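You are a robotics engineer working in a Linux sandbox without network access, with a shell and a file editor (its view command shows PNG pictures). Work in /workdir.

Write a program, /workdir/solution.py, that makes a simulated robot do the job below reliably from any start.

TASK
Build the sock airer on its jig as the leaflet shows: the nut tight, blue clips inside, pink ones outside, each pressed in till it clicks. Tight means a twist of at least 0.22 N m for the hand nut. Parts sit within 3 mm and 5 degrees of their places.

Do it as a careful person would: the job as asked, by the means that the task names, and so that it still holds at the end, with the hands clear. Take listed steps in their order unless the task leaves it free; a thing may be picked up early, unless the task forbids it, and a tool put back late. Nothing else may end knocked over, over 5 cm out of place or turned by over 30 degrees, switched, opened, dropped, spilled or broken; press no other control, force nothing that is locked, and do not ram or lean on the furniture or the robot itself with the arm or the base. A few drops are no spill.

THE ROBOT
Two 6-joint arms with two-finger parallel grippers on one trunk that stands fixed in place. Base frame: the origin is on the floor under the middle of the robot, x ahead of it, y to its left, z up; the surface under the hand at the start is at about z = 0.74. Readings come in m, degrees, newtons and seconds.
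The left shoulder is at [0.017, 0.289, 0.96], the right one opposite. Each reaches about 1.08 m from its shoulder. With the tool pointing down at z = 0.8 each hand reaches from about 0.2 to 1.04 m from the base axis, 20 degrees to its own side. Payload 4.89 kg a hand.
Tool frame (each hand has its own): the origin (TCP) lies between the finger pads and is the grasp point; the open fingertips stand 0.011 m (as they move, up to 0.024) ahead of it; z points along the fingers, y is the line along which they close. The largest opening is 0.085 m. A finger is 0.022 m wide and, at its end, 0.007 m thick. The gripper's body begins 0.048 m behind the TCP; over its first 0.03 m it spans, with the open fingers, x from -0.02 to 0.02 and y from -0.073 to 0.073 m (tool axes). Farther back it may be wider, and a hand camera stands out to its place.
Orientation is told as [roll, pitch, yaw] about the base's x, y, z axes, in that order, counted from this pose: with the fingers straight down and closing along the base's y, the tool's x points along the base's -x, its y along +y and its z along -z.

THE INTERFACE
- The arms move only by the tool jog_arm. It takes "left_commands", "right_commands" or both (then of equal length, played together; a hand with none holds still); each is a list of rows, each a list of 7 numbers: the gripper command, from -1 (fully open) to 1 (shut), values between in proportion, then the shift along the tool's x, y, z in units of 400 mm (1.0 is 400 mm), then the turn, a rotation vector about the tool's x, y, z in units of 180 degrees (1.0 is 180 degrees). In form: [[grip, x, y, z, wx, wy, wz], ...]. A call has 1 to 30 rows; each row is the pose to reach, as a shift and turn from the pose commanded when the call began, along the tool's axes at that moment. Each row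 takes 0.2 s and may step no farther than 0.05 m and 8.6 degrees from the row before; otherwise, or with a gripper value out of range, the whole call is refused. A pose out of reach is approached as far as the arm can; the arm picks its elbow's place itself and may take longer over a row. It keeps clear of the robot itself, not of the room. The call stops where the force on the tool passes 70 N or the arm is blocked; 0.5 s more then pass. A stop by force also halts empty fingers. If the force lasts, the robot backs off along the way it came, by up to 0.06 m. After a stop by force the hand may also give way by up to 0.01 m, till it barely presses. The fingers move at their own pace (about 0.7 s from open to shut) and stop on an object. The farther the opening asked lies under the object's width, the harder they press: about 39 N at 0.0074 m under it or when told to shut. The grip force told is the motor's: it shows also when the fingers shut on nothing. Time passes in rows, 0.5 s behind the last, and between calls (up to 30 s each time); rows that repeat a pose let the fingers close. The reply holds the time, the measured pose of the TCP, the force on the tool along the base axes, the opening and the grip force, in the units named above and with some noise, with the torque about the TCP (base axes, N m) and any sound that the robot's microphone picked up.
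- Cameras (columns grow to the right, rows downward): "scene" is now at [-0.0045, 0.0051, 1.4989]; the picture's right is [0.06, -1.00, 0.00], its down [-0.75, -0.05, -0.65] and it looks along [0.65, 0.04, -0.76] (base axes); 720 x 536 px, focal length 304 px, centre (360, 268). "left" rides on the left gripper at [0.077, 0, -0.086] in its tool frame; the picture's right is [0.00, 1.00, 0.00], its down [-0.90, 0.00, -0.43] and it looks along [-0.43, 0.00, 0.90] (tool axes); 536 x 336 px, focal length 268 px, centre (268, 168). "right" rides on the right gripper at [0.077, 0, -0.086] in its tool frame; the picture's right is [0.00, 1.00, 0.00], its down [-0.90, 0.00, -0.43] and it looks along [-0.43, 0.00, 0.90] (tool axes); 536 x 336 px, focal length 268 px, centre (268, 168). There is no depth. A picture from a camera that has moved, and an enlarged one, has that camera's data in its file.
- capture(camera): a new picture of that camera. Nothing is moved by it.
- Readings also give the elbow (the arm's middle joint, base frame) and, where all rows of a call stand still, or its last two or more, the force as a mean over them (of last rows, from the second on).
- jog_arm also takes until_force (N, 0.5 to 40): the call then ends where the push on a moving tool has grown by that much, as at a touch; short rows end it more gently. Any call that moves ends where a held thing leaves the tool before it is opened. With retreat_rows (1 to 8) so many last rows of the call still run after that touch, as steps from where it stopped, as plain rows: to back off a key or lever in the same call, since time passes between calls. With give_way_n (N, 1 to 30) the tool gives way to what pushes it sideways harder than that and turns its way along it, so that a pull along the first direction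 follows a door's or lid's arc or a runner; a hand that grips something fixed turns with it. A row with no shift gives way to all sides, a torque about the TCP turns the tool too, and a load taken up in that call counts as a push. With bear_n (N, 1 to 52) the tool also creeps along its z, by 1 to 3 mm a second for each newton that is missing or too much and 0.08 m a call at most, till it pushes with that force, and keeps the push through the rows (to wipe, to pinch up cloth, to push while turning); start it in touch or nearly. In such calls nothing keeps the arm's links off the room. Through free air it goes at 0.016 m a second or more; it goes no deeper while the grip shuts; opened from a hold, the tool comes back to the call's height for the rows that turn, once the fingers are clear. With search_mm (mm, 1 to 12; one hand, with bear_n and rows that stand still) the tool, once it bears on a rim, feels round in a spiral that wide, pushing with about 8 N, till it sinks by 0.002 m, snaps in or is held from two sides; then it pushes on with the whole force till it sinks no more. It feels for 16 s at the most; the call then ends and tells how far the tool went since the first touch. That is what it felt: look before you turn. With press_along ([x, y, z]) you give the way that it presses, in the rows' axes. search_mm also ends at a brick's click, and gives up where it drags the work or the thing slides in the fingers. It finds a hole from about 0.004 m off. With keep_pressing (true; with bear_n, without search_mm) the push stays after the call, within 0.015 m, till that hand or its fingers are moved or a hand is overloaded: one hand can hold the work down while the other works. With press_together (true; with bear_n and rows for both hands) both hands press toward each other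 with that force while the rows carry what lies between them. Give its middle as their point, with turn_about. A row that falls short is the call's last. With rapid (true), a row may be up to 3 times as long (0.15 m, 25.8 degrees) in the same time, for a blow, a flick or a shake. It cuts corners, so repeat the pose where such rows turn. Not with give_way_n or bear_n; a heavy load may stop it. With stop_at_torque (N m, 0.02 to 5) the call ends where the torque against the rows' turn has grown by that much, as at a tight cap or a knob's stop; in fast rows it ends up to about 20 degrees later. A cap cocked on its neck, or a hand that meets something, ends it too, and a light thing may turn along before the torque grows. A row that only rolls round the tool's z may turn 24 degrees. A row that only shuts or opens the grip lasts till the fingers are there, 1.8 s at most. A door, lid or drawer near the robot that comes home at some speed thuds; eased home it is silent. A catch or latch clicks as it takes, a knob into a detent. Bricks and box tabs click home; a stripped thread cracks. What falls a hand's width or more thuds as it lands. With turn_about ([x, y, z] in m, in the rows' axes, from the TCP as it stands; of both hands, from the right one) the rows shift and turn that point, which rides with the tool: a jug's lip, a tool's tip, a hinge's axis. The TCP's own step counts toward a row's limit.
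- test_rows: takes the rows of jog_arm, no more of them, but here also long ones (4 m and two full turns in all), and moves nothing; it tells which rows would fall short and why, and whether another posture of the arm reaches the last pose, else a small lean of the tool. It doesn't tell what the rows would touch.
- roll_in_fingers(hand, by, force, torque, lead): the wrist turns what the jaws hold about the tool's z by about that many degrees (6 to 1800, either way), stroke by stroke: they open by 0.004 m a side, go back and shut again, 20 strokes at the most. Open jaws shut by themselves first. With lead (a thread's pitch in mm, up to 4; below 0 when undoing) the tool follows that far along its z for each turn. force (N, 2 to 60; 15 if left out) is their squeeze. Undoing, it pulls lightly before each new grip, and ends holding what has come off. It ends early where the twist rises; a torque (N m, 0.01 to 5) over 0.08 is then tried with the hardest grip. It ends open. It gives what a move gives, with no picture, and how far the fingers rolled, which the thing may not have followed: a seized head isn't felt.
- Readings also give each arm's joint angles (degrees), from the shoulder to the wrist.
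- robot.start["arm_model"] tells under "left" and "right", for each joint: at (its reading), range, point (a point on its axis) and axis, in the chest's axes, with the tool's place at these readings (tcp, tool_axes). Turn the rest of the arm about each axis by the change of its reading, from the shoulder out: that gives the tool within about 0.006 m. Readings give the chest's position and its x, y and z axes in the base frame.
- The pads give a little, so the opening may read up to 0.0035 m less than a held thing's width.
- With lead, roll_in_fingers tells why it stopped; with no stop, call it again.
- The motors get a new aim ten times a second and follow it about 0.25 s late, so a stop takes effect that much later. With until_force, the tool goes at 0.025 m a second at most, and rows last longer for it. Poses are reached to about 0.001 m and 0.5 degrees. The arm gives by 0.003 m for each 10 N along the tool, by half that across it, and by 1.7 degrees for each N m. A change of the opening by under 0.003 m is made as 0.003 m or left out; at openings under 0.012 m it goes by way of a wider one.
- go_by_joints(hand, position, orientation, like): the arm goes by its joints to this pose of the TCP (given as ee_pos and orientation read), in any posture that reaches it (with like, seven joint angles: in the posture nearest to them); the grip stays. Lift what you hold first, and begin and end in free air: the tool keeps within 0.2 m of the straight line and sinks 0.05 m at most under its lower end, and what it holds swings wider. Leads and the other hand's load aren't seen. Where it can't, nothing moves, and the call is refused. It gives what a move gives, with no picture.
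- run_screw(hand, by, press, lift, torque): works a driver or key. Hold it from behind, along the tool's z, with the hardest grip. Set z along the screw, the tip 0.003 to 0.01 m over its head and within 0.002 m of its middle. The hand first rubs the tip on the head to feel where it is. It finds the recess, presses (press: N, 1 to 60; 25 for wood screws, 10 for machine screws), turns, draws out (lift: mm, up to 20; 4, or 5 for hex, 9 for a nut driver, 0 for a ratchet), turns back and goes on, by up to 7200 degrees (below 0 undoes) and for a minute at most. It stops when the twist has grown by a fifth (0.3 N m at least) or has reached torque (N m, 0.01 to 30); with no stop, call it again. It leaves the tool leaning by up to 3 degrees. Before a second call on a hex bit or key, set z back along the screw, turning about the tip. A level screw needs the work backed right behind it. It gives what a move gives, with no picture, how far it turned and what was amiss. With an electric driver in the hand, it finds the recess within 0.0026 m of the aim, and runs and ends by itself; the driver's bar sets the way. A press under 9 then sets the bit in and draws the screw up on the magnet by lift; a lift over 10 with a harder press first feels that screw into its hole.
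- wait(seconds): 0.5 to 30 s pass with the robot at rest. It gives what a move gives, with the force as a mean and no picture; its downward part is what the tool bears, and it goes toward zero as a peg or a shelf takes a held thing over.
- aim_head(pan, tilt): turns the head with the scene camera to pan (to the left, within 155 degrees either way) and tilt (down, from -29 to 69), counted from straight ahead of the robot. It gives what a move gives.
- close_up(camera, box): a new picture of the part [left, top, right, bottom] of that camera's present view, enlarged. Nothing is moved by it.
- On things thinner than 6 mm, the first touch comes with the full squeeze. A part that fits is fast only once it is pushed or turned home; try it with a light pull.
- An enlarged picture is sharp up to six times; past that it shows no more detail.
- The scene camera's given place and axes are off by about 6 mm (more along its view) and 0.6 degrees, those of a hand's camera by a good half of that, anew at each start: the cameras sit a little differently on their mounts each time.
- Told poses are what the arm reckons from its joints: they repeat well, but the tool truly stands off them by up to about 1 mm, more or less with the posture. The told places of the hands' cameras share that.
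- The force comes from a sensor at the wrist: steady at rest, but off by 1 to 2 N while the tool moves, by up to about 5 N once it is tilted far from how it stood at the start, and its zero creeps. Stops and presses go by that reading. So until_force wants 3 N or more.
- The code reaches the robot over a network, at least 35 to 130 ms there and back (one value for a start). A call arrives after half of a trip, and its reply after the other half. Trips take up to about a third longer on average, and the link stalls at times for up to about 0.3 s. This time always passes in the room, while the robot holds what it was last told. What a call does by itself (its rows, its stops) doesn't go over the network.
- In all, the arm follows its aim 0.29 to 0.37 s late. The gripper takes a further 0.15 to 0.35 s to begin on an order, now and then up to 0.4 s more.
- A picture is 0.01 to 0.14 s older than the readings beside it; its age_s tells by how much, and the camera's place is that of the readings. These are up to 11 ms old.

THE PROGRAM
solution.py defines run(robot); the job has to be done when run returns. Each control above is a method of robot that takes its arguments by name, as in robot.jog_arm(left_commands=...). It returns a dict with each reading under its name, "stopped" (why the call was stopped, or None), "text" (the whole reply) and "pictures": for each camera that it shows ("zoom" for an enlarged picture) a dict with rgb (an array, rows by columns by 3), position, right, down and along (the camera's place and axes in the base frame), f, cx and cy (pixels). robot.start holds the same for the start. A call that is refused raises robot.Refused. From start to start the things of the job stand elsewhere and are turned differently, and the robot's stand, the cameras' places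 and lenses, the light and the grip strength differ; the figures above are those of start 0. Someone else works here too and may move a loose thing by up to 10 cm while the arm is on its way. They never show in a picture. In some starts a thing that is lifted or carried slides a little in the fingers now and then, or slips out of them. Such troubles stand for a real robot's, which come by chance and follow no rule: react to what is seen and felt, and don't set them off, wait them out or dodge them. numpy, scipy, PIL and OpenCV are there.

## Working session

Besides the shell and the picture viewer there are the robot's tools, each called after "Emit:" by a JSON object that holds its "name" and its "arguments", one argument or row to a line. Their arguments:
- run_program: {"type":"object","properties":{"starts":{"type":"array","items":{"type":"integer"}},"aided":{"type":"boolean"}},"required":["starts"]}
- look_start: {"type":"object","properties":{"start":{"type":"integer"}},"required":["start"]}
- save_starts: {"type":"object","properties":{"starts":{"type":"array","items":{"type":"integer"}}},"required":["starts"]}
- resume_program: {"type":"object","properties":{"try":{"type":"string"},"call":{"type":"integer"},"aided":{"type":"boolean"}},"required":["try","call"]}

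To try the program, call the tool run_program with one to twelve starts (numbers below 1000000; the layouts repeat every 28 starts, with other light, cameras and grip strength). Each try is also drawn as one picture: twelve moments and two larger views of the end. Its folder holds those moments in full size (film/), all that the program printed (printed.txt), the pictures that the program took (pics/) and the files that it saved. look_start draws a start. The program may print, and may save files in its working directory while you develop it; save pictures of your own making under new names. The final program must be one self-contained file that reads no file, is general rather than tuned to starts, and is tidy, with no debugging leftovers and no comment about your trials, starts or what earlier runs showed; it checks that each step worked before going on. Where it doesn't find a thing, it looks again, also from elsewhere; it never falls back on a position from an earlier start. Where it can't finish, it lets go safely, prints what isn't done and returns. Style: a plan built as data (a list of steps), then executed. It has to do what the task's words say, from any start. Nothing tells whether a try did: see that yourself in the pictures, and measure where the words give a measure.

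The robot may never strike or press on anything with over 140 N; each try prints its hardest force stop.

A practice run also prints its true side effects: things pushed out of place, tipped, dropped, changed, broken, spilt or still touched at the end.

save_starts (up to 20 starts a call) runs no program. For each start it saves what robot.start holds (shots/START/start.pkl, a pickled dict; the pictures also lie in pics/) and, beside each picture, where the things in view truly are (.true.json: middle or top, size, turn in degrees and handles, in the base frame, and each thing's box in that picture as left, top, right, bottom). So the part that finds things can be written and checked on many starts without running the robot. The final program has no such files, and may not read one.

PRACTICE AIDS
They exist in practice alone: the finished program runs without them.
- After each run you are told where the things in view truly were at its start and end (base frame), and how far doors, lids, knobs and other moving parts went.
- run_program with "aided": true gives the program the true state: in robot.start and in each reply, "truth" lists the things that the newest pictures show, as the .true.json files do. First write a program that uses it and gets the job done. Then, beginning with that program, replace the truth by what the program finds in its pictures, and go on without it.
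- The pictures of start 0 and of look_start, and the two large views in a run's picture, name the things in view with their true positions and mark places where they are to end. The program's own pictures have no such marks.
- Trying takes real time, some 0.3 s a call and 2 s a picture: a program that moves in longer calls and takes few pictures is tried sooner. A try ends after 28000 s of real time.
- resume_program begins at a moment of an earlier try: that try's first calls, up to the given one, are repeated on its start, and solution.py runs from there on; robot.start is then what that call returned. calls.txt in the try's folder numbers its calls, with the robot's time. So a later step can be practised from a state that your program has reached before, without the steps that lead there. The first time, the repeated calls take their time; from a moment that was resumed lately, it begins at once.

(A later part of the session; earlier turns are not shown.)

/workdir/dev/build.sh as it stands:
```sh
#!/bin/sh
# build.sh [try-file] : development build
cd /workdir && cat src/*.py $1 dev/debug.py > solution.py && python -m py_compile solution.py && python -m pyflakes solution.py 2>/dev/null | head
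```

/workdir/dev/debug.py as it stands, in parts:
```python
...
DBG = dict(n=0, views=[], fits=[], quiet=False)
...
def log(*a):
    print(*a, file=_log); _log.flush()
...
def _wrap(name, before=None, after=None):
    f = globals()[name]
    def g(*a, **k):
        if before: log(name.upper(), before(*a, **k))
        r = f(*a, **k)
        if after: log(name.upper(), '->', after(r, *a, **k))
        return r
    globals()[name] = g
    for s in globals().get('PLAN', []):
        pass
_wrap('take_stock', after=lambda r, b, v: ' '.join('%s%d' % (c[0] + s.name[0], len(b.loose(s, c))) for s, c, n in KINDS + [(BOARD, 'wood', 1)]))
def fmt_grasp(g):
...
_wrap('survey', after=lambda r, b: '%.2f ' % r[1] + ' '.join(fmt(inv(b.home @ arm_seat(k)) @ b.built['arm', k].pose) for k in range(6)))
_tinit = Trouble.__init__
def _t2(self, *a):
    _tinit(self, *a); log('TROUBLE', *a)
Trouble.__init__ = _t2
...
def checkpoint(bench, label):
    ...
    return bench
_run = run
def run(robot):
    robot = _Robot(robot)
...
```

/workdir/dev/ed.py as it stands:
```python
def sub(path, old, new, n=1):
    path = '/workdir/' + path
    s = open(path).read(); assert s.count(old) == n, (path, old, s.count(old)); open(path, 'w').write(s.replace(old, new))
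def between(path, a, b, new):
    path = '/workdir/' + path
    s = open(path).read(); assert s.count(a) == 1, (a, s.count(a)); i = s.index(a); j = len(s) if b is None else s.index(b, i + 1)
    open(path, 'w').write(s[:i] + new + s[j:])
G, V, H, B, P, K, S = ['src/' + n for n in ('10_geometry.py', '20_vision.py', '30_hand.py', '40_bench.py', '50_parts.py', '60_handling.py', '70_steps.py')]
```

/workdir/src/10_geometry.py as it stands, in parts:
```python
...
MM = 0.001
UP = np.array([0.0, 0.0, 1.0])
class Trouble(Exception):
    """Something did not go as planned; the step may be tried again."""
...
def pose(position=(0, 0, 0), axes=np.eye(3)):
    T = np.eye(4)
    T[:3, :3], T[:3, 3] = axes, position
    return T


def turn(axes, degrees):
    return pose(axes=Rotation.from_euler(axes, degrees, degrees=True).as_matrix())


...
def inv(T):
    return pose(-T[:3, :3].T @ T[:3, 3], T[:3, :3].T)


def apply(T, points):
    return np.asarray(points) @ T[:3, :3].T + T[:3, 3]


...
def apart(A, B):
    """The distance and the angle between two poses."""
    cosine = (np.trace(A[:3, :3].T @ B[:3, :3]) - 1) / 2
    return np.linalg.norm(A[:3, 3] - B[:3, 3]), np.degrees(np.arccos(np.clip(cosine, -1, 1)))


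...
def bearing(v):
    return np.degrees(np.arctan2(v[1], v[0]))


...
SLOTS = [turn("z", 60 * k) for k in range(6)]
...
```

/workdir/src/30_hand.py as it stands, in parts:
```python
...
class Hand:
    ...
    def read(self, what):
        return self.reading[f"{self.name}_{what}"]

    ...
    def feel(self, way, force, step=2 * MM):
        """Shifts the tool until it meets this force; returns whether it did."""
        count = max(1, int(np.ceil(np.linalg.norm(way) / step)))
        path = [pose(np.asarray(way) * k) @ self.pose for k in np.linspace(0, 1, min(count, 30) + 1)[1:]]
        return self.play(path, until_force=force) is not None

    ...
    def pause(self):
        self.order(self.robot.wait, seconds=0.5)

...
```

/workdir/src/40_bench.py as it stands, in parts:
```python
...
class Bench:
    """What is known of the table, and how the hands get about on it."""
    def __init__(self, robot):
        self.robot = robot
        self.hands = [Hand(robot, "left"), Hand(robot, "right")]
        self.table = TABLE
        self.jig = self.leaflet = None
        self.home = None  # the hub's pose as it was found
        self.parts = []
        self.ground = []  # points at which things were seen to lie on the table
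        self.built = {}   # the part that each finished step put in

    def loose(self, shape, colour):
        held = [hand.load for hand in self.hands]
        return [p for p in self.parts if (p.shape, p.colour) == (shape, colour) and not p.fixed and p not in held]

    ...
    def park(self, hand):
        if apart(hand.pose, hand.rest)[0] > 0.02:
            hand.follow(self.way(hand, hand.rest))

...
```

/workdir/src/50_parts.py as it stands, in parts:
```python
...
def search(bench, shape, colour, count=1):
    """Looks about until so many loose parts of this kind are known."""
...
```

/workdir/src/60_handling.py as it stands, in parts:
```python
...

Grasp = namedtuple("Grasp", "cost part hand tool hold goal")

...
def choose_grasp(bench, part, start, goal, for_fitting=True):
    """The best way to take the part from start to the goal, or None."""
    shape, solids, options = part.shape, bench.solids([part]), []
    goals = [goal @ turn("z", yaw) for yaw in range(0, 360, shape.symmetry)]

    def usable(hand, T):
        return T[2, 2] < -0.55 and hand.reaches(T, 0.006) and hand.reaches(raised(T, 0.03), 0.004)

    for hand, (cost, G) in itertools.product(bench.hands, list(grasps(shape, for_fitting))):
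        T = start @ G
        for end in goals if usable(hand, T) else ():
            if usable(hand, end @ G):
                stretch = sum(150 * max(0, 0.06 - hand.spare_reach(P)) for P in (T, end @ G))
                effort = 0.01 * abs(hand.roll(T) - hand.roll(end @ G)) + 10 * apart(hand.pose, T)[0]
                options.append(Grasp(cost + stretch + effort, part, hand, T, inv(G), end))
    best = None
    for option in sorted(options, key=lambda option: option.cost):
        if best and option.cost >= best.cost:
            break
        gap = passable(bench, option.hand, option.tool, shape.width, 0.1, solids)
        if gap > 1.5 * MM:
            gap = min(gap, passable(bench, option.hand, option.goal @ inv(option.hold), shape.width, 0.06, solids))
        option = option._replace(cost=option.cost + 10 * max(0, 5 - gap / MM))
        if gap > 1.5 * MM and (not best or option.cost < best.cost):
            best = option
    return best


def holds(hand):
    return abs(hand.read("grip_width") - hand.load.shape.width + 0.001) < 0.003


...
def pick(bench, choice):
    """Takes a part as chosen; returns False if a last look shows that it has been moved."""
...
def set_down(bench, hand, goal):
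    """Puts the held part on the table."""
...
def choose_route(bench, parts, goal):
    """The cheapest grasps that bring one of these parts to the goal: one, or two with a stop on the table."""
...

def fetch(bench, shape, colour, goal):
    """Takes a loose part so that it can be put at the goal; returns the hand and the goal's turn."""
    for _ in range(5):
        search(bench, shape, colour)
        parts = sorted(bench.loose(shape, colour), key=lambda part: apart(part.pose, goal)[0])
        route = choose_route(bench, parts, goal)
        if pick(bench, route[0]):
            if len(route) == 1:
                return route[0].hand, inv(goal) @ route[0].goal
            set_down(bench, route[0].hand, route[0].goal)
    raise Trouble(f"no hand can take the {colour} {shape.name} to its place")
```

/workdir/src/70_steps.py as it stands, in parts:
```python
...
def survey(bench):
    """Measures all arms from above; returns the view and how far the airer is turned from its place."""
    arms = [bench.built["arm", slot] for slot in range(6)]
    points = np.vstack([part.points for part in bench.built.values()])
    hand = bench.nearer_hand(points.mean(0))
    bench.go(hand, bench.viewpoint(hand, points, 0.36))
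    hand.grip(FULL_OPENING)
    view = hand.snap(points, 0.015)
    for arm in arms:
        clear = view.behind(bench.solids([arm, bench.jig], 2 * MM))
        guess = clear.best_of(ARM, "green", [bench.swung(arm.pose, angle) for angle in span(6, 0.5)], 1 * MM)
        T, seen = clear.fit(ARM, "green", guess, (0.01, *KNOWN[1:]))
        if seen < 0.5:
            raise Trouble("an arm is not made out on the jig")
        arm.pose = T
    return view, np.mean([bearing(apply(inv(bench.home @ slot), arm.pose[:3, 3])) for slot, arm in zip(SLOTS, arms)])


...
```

```bash
cd /workdir && grep -E "SURVEY|CHECKP|TROUBLE|ENGAGE|LINE_UP|MEASURE|PICK|heard|REAL|until_force': (7|18|25|32|40)" runs/019_start19/log.txt | cut -c1-240
```

```text
SURVEY -> 0.69 [0.5 2.5 0.0 | 0.00 -0.00 1.00] [0.1 1.6 0.0 | -0.00 -0.00 1.38] [-0.6 -1.3 -0.0 | 0.00 0.00 0.43] [-0.5 -0.2 0.0 | 0.00 -0.00 1.80] [-0.1 0.2 0.0 | -0.00 -0.00 1.31] [0.5 3.1 -0.0 | 0.00 0.00 2.42]
SURVEY -> 0.27 [0.6 1.5 0.0 | 0.00 -0.00 0.38] [0.1 0.9 0.0 | -0.00 -0.00 0.79] [-0.6 -1.7 0.0 | 0.00 0.00 0.18] [-0.5 -0.3 0.0 | 0.00 -0.00 1.66] [-0.1 -0.3 0.0 | -0.00 -0.00 0.94] [0.5 2.2 -0.0 | 0.00 0.00 2.02]
CHECKPOINT 241 blue 0
PICK -> [0.1 0.0 2.9 | 0.00 -0.00 180.00] key [ 0.12  0.   65.93]
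MEASURE_HOLD -> [-0.8 0.4 2.9 | -0.55 0.05 180.00] key [-0.86 -0.2  65.93]
LINE_UP -> in seat frame [-0.2 0.2 9.9 | -0.05 -0.35 -0.34] key err [0.2  0.14 9.95]
    t585.1 r 18 {'until_force': 7} [0.6932, -0.0396, 0.8887] [0.6, 0.4, -30.2] F [0.4, -0.1, 1.1] w 0.0119 36.6 stopped in row 17 (right hand): touch
ENGAGE -> [-0.4 -0.3 1.3 | -0.05 -0.35 -0.34]
    t588.1 r 30 {'until_force': 18} [0.6932, -0.0395, 0.8879] [0.5, 0.4, -30.2] F [0.7, 0.2, 1.0] w 0.0119 36.6 heard: snap | stopped in row 12 (right hand): touch
CHECKPOINT 256 blue 1
PICK -> [-0.5 0.0 3.5 | 0.00 -0.00 180.00] key [-0.45  0.   66.52]
MEASURE_HOLD -> [-0.7 0.4 3.5 | -0.51 0.31 179.99] key [-1.02 -0.16 66.51]
LINE_UP -> in seat frame [0.1 -0.1 10.4 | 0.31 0.31 0.14] key err [-0.24  0.26 10.37]
    t613.2 r 18 {'until_force': 7} [0.6931, 0.039, 0.8898] [0.2, 0.0, 30.8] F [0.6, -0.3, 0.8] w 0.0119 36.6 stopped in row 18 (right hand): touch
ENGAGE -> [-0.2 -0.2 1.9 | 0.31 0.31 0.14]
    t616.1 r 30 {'until_force': 18} [0.6935, 0.0394, 0.8898] [0.2, 0.0, 30.8] F [0.5, -0.6, 1.3] w 0.0119 36.5 stopped in row 12 (right hand): touch
    t619.7 r 30 {'until_force': 25} [0.6935, 0.0391, 0.8882] [0.2, 0.0, 30.8] F [0.3, -0.1, 2.2] w 0.0119 36.6 heard: snap | stopped in row 16 (right hand): touch
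CHECKPOINT 272 blue 2
PICK -> [0.1 0.0 4.2 | 0.00 0.00 0.00] key [ 0.13  0.   67.21]
MEASURE_HOLD -> [-0.6 -0.2 4.2 | -0.06 0.12 -0.01] key [-0.48 -0.14 67.21]
LINE_UP -> in seat frame [0.2 0.5 9.6 | -0.44 0.12 -0.27] key err [ 0.02 -0.03  9.58]
    t645.5 r 18 {'until_force': 7} [0.6254, 0.0784, 0.8902] [-0.5, 0.0, 90.0] F [0.8, 0.0, 1.2] w 0.0119 36.6 stopped in row 17 (right hand): touch
ENGAGE -> [0.5 0.3 1.6 | -0.44 0.12 -0.27]
    t648.2 r 30 {'until_force': 18} [0.6256, 0.0785, 0.889] [-0.4, 0.0, 90.1] F [0.7, 0.1, 1.3] w 0.0119 36.7 heard: snap | stopped in row 11 (right hand): touch
CHECKPOINT 286 blue 3
PICK -> [-0.6 0.0 2.9 | 0.00 0.00 0.00] key [-0.61  0.   65.91]
MEASURE_HOLD -> [-0.5 0.4 2.9 | 0.17 0.21 -0.00] key [-0.28  0.2  65.91]
LINE_UP -> in seat frame [0.4 -0.4 10.4 | 0.13 0.41 0.08] key err [-0.01 -0.24 10.37]
    t671.5 r 18 {'until_force': 7} [0.5575, 0.0391, 0.889] [0.3, 0.2, 151.6] F [0.7, -0.3, 1.4] w 0.0119 36.9 stopped in row 18 (right hand): touch
ENGAGE -> [0.6 -0.4 1.7 | 0.13 0.41 0.08]
    t674.2 r 30 {'until_force': 18} [0.5576, 0.0393, 0.889] [0.3, 0.2, 151.6] F [0.6, -0.3, 1.6] w 0.0119 37.0 stopped in row 11 (right hand): touch
    t677.4 r 30 {'until_force': 25} [0.5577, 0.0395, 0.889] [0.3, 0.2, 151.6] F [0.7, -0.4, 2.0] w 0.0119 36.7 stopped in row 13 (right hand): touch
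    t681.4 r 30 {'until_force': 32} [0.5577, 0.0392, 0.8876] [0.2, 0.1, 151.6] F [0.3, -0.7, 2.0] w 0.0119 37.0 heard: snap | stopped in row 17 (right hand): touch
CHECKPOINT 301 blue 4
PICK -> [0.2 0.0 3.7 | 0.00 -0.00 180.00] key [ 0.25  0.   66.7 ]
MEASURE_HOLD -> [-0.4 0.4 3.7 | -0.40 -0.47 -180.00] key [ 0.09 -0.09 66.69]
LINE_UP -> in seat frame [0.3 -0.6 10.2 | 0.20 0.24 0.02] key err [ 0.02 -0.41 10.19]
    t709.7 r 18 {'until_force': 7} [0.5579, -0.0388, 0.8897] [0.2, -0.7, 30.9] F [0.2, -0.5, 1.4] w 0.0119 36.9 stopped in row 17 (right hand): touch
ENGAGE -> [0.2 -0.4 1.6 | 0.20 0.24 0.02]
    t712.6 r 30 {'until_force': 18} [0.5579, -0.0388, 0.8884] [0.2, -0.6, 30.9] F [1.5, -0.8, 0.8] w 0.0119 36.9 heard: snap | stopped in row 12 (right hand): touch
CHECKPOINT 316 blue 5
PICK -> [-1.0 0.0 3.3 | 0.00 0.00 0.00] key [-0.95  0.   66.3 ]
MEASURE_HOLD -> [-0.9 -0.2 3.3 | -0.38 0.51 -0.00] key [-0.38  0.23 66.3 ]
LINE_UP -> in seat frame [-0.4 0.2 9.8 | -0.12 -0.29 0.16] key err [-0.04  0.03  9.8 ]
    t739.4 r 18 {'until_force': 7} [0.6258, -0.0787, 0.8895] [-0.5, -0.8, 91.7] F [0.5, -0.3, 0.8] w 0.0119 37.3 stopped in row 17 (right hand): touch
ENGAGE -> [-0.1 -0.4 1.8 | -0.12 -0.29 0.16]
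    t742.0 r 30 {'until_force': 18} [0.6258, -0.0786, 0.8895] [-0.4, -0.8, 91.7] F [0.9, 0.1, 1.1] w 0.0119 37.1 stopped in row 10 (right hand): touch
    t745.2 r 30 {'until_force': 25} [0.6256, -0.0787, 0.8883] [-0.5, -0.8, 91.7] F [1.2, 2.4, 0.8] w 0.0119 36.9 heard: snap | stopped in row 13 (right hand): touch
CHECKPOINT 332 pink 0
PICK -> [-0.1 0.0 2.6 | 0.00 0.00 0.00] key [-0.07  0.   65.63]
MEASURE_HOLD -> [-0.6 0.4 2.6 | 0.56 -0.03 -0.01] key [-0.61 -0.18 65.63]
LINE_UP -> in seat frame [0.6 0.4 10.5 | -0.46 0.27 -0.16] key err [ 0.27 -0.14 10.55]
    t767.0 r 18 {'until_force': 7} [0.7396, -0.0654, 0.889] [0.1, 0.3, 150.2] F [0.4, 0.0, 0.6] w 0.0119 37.4 stopped in row 18 (right hand): touch
ENGAGE -> [0.3 0.2 1.9 | -0.46 0.27 -0.16]
    t769.9 r 30 {'until_force': 18} [0.7394, -0.0651, 0.8876] [0.1, 0.1, 150.2] F [0.3, -0.8, 0.0] w 0.0119 37.1 heard: snap | stopped in row 12 (right hand): touch
CHECKPOINT 345 pink 1
PICK -> [-0.2 0.0 3.3 | 0.00 -0.00 180.00] key [-0.23  0.   66.33]
MEASURE_HOLD -> [-0.6 0.5 3.3 | -0.85 -0.30 179.99] key [-0.28 -0.48 66.32]
LINE_UP -> in seat frame [0.0 0.1 10.2 | -0.05 -0.40 0.05] key err [ 0.46  0.03 10.16]
    t797.3 r 18 {'until_force': 7} [0.7394, 0.067, 0.8896] [0.9, 0.1, 31.2] F [0.1, -0.6, 0.7] w 0.0119 36.4 stopped in row 17 (right hand): touch
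ENGAGE -> [-0.4 0.1 1.9 | -0.05 -0.40 0.05]
    t800.3 r 30 {'until_force': 18} [0.7397, 0.0673, 0.8896] [0.7, -0.1, 31.2] F [0.0, -0.6, 1.3] w 0.0119 37.2 stopped in row 12 (right hand): touch
    t804.1 r 30 {'until_force': 25} [0.7397, 0.0673, 0.8884] [0.6, -0.1, 31.1] F [0.5, -0.5, 2.8] w 0.0119 36.7 heard: snap | stopped in row 16 (right hand): touch
CHECKPOINT 359 pink 2
PICK -> [-0.4 0.0 4.0 | 0.00 0.00 0.00] key [-0.41  0.   67.02]
MEASURE_HOLD -> [-0.8 0.4 4.0 | 0.56 0.18 -0.00] key [-0.57 -0.19 67.02]
LINE_UP -> in seat frame [-0.2 -0.2 9.8 | 0.04 0.08 -0.09] key err [-0.25 -0.11  9.77]
    t830.3 r 18 {'until_force': 7} [0.6257, 0.1321, 0.89] [0.6, -0.1, 90.4] F [0.6, -0.6, 0.4] w 0.0119 36.8 stopped in row 17 (right hand): touch
ENGAGE -> [0.1 -0.6 1.6 | 0.04 0.08 -0.09]
    t833.2 r 30 {'until_force': 18} [0.6259, 0.1321, 0.89] [0.6, -0.1, 90.4] F [0.2, -0.2, 1.8] w 0.0119 37.1 stopped in row 12 (right hand): touch
    t837.0 r 30 {'until_force': 25} [0.6257, 0.1322, 0.8889] [0.3, 0.0, 90.4] F [0.3, 0.0, 0.8] w 0.0119 36.5 heard: snap | stopped in row 16 (right hand): touch
CHECKPOINT 373 pink 3
PICK -> [-0.5 0.0 3.2 | 0.00 0.00 0.00] key [-0.47  0.   66.22]
MEASURE_HOLD -> [-0.7 0.4 3.2 | 0.29 0.20 0.00] key [-0.46  0.09 66.22]
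LINE_UP -> in seat frame [0.0 -0.3 10.0 | 0.20 0.11 0.03] key err [-0.09 -0.12  9.96]
    t861.8 r 18 {'until_force': 7} [0.5104, 0.065, 0.8891] [0.5, -0.1, 151.5] F [0.4, -0.7, 1.1] w 0.0119 36.5 stopped in row 17 (right hand): touch
ENGAGE -> [0.1 -0.7 1.5 | 0.20 0.11 0.03]
    t864.5 r 30 {'until_force': 18} [0.51, 0.0649, 0.8877] [0.4, -0.1, 151.4] F [0.6, -0.3, 1.4] w 0.0119 37.2 heard: snap | stopped in row 11 (right hand): touch
CHECKPOINT 387 pink 4
PICK -> [0.4 0.0 3.3 | 0.00 -0.00 180.00] key [ 0.45  0.   66.31]
MEASURE_HOLD -> [0.1 0.3 3.3 | -0.54 -0.07 179.99] key [ 0.22 -0.28 66.31]
LINE_UP -> in seat frame [-0.2 0.4 9.7 | -0.16 -0.27 -0.08] key err [0.1  0.19 9.67]
    t890.3 r 18 {'until_force': 7} [0.5128, -0.0665, 0.8892] [0.7, 0.2, 30.8] F [0.4, -0.3, 0.6] w 0.0119 37.1 stopped in row 16 (right hand): touch
ENGAGE -> [-0.6 0.4 1.5 | -0.16 -0.27 -0.08]
    t892.8 r 30 {'until_force': 18} [0.5127, -0.066, 0.8892] [0.7, 0.2, 30.9] F [0.0, -0.4, 1.7] w 0.0119 36.9 stopped in row 10 (right hand): touch
    t896.0 r 30 {'until_force': 25} [0.5125, -0.0664, 0.8878] [0.6, 0.1, 30.9] F [0.8, -0.3, 0.5] w 0.0119 36.6 heard: snap | stopped in row 13 (right hand): touch
CHECKPOINT 402 pink 5
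PICK -> [0.5 0.0 3.2 | 0.00 0.00 0.00] key [ 0.51  0.   66.2 ]
MEASURE_HOLD -> [0.2 0.3 3.2 | 0.38 -0.10 -0.00] key [ 0.06 -0.14 66.2 ]
LINE_UP -> in seat frame [0.2 -0.5 10.1 | 0.51 0.10 -0.10] key err [ 0.11  0.07 10.09]
    t921.5 r 18 {'until_force': 7} [0.6269, -0.1308, 0.8892] [0.9, 0.2, 91.2] F [0.2, -0.8, 0.7] w 0.0119 36.4 stopped in row 16 (right hand): touch
ENGAGE -> [0.5 -0.2 1.6 | 0.51 0.10 -0.10]
    t924.3 r 30 {'until_force': 18} [0.6274, -0.131, 0.888] [0.8, 0.2, 91.2] F [0.3, -0.8, 0.7] w 0.0119 36.7 heard: snap | stopped in row 11 (right hand): touch
CHECKPOINT 418 end
SURVEY -> 0.16 [-0.5 0.5 0.0 | -0.00 -0.00 0.12] [1.6 1.2 0.0 | -0.00 -0.00 0.85] [1.8 -0.3 0.0 | 0.00 -0.00 0.05] [0.5 0.1 0.0 | 0.00 -0.00 1.31] [-1.6 -0.8 0.0 | -0.00 -0.00 0.57] [-1.5 0.7 0.0 | -0.00 -0.00 1.66]
REAL 349 s, cpu 13 s
```

View /workdir/runs/019_start19/film.png

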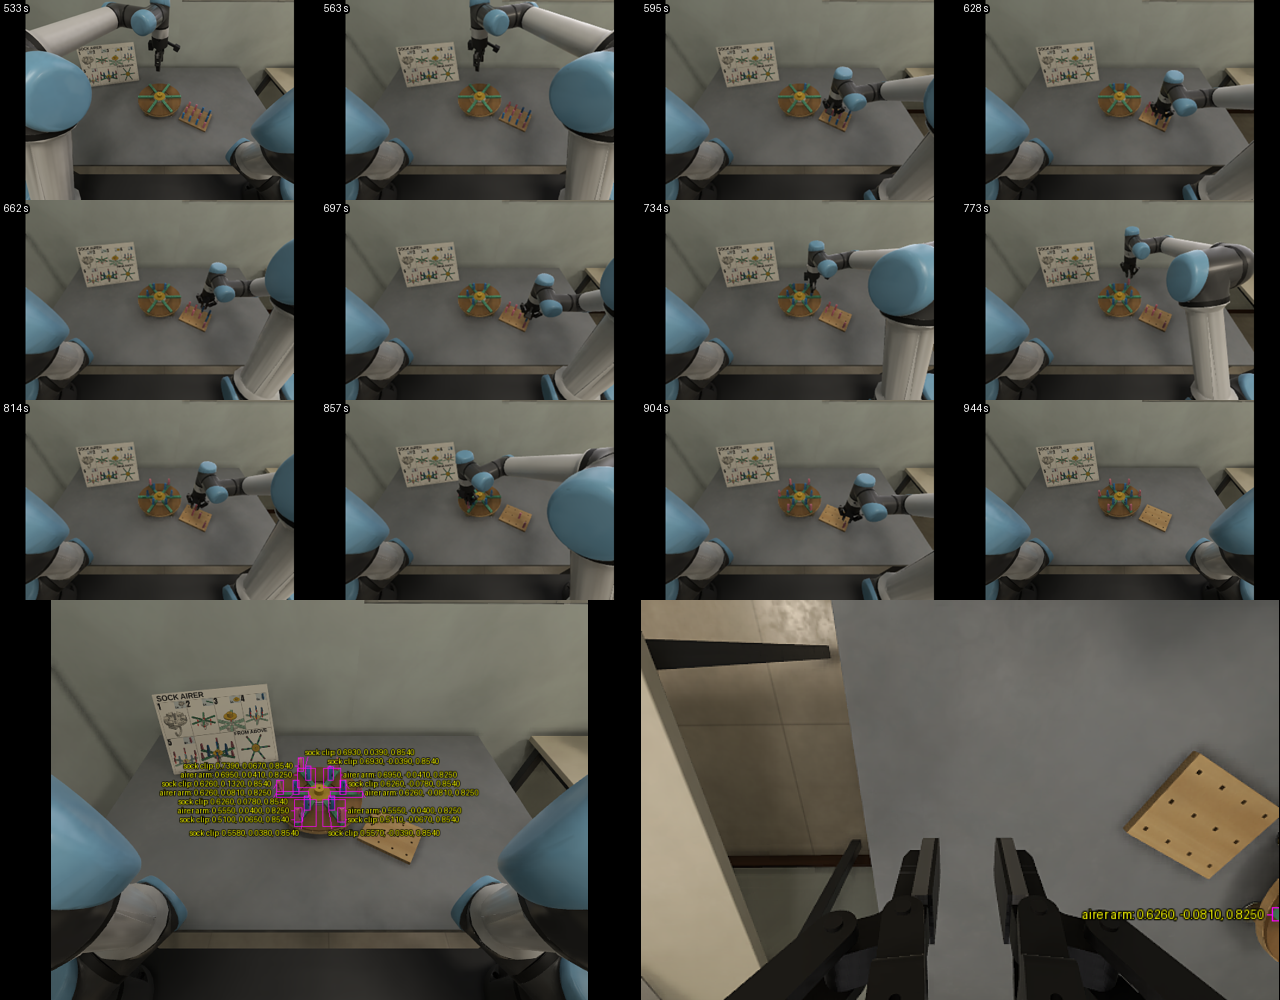

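```bash
cd /workdir && cat > tmp/e.py <<'EOF'
exec(open('/workdir/dev/ed.py').read())
sub(S, "bearing(apply(inv(bench.home @ slot), arm.pose[:3, 3])) for slot, arm in zip(SLOTS, arms)])", "bearing(apply(inv(bench.home @ slot) @ arm.pose, (0.05, 0, 0))) for slot, arm in zip(SLOTS, arms)])")
sub(K, 'Grasp = namedtuple("Grasp", "cost part hand tool hold goal")', 'Grasp = namedtuple("Grasp", "cost part hand tool hold goal way")')
sub(K, '''    goals = [goal @ turn("z", yaw) for yaw in range(0, 360, shape.symmetry)]
''', '''    ways = [turn("z", yaw) for yaw in range(0, 360, shape.symmetry)]
''')
sub(K, '''        for end in goals if usable(hand, T) else ():
            if usable(hand, end @ G):''', '''        for way in ways if usable(hand, T) else ():
            end = goal @ way
            if usable(hand, end @ G):''')
sub(K, "part, hand, T, inv(G), end))", "part, hand, T, inv(G), end, way))")
between(K, "def fetch(", None, '''def fetch(bench, shape, colour, goal):
    """Takes a loose part so that it can be put at the goal; returns the hand and the goal's turn."""
    for _ in range(6):
        if not any(hand.load for hand in bench.hands):
            search(bench, shape, colour)
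            parts = sorted(bench.loose(shape, colour), key=lambda part: apart(part.pose, goal)[0])
            bench.route = choose_route(bench, parts, goal)
            if not pick(bench, bench.route[0]):
                continue
        grasp = bench.route[0]
        if len(bench.route) == 1:
            return grasp.hand, grasp.way
        set_down(bench, grasp.hand, grasp.goal)
    raise Trouble(f"no hand can take the {colour} {shape.name} to its place")


''')
sub(B, "        self.built = {}   # the part that each finished step put in\n", "        self.built = {}   # the part that each finished step put in\n        self.route = []   # the grasps planned for the part in hand\n")
open('/workdir/src/80_plan.py','w').write('''# ---------------------------------------------------------------- the plan

PLAN = (
    [("find the jig", find_jig)]
    + [(f"calibrate the {side} camera", calibrate, side) for side in ("left", "right")]
    + [("find the parts", find_parts)]
    + [(f"fit arm {slot + 1}", fit_arm, slot) for slot in range(6)]
    + [("start the nut", start_nut), ("tighten the nut", tighten_nut), ("square up the airer", square_up)]
    + [(f"fit {colour} clip {slot + 1}", fit_clip, colour, slot) for colour in ("blue", "pink") for slot in range(6)]
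    + [("square up the airer again", square_up)]
)
ATTEMPTS = 2


def recover(bench):
    """After a trouble: lifts the hands clear and forgets a part that they have lost."""
    for hand in bench.hands:
        hand.pause()
        if hand.load and not holds(hand):
            bench.parts.remove(hand.load)
            hand.load = None
        if hand.pose[2, 3] < bench.table + 0.18:
            hand.feel(UP * 0.04, 15, 4 * MM)


def run(robot):
    bench = Bench(robot)
    for number, (name, action, *arguments) in enumerate(PLAN):
        for _ in range(ATTEMPTS):
            try:
                action(bench, *arguments)
                break
            except Trouble as trouble:
                print(f"{name}: {trouble}")
                recover(bench)
        else:
            print("Not done:", ", ".join(step[0] for step in PLAN[number:]))
            return
    for hand in bench.hands:
        bench.park(hand)
    print("The airer is built.")
''')
s=open('/workdir/dev/debug.py').read()
s=s.replace('''    for s in globals().get('PLAN', []):
        pass
''','')
s=s.replace("_run = run\n", '''def _step(name, action):
    def g(b, *a):
        checkpoint(b, name); return action(b, *a)
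    return g
PLAN = [(s[0], _step(s[0], globals()[s[1].__name__]), *s[2:]) for s in PLAN]
_run = run
''')
s=s.replace("    _tinit(self, *a); log('TROUBLE', *a)", "    _tinit(self, *a); log('TROUBLE', *a); odd()")
s=s.replace("_tinit = Trouble.__init__", '''def odd():
    for t in DBG.get('truth') or []:
        if t.get('tilt', 0) > 2 or .748 < t['foot_top_z'][0] < .816 or t['foot_top_z'][0] > .823: log('   TRUTH', t['name'], t['centre'], t['yaw'], 'tilt', t.get('tilt'), t['foot_top_z'])
_tinit = Trouble.__init__''')
open('/workdir/dev/debug.py','w').write(s)
EOF
python tmp/e.py && dev/build.sh && tail -30 dev/debug.py | head -12
```

```text
            for k, v in _CLS.items():
                if v is o: return k
    f = io.BytesIO(); P(f, protocol=2).dump(bench)
    _CK[bench.robot.calls] = (label, zlib.compress(f.getvalue())); log('CHECKPOINT', bench.robot.calls, label)
    pickle.dump(_CK, open('checkpoints.pkl', 'wb'))
def restore(robot):
    class U(pickle.Unpickler):
        def persistent_load(self, k):
            return robot if k == 'robot' else np.zeros(k[1], np.float32) if isinstance(k, tuple) else _CLS[k]
    bench = U(io.BytesIO(zlib.decompress(base64.b64decode(CKPT)))).load()
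    r = robot.wait(seconds=0.5)
    for h in bench.hands: h.reading = r
```

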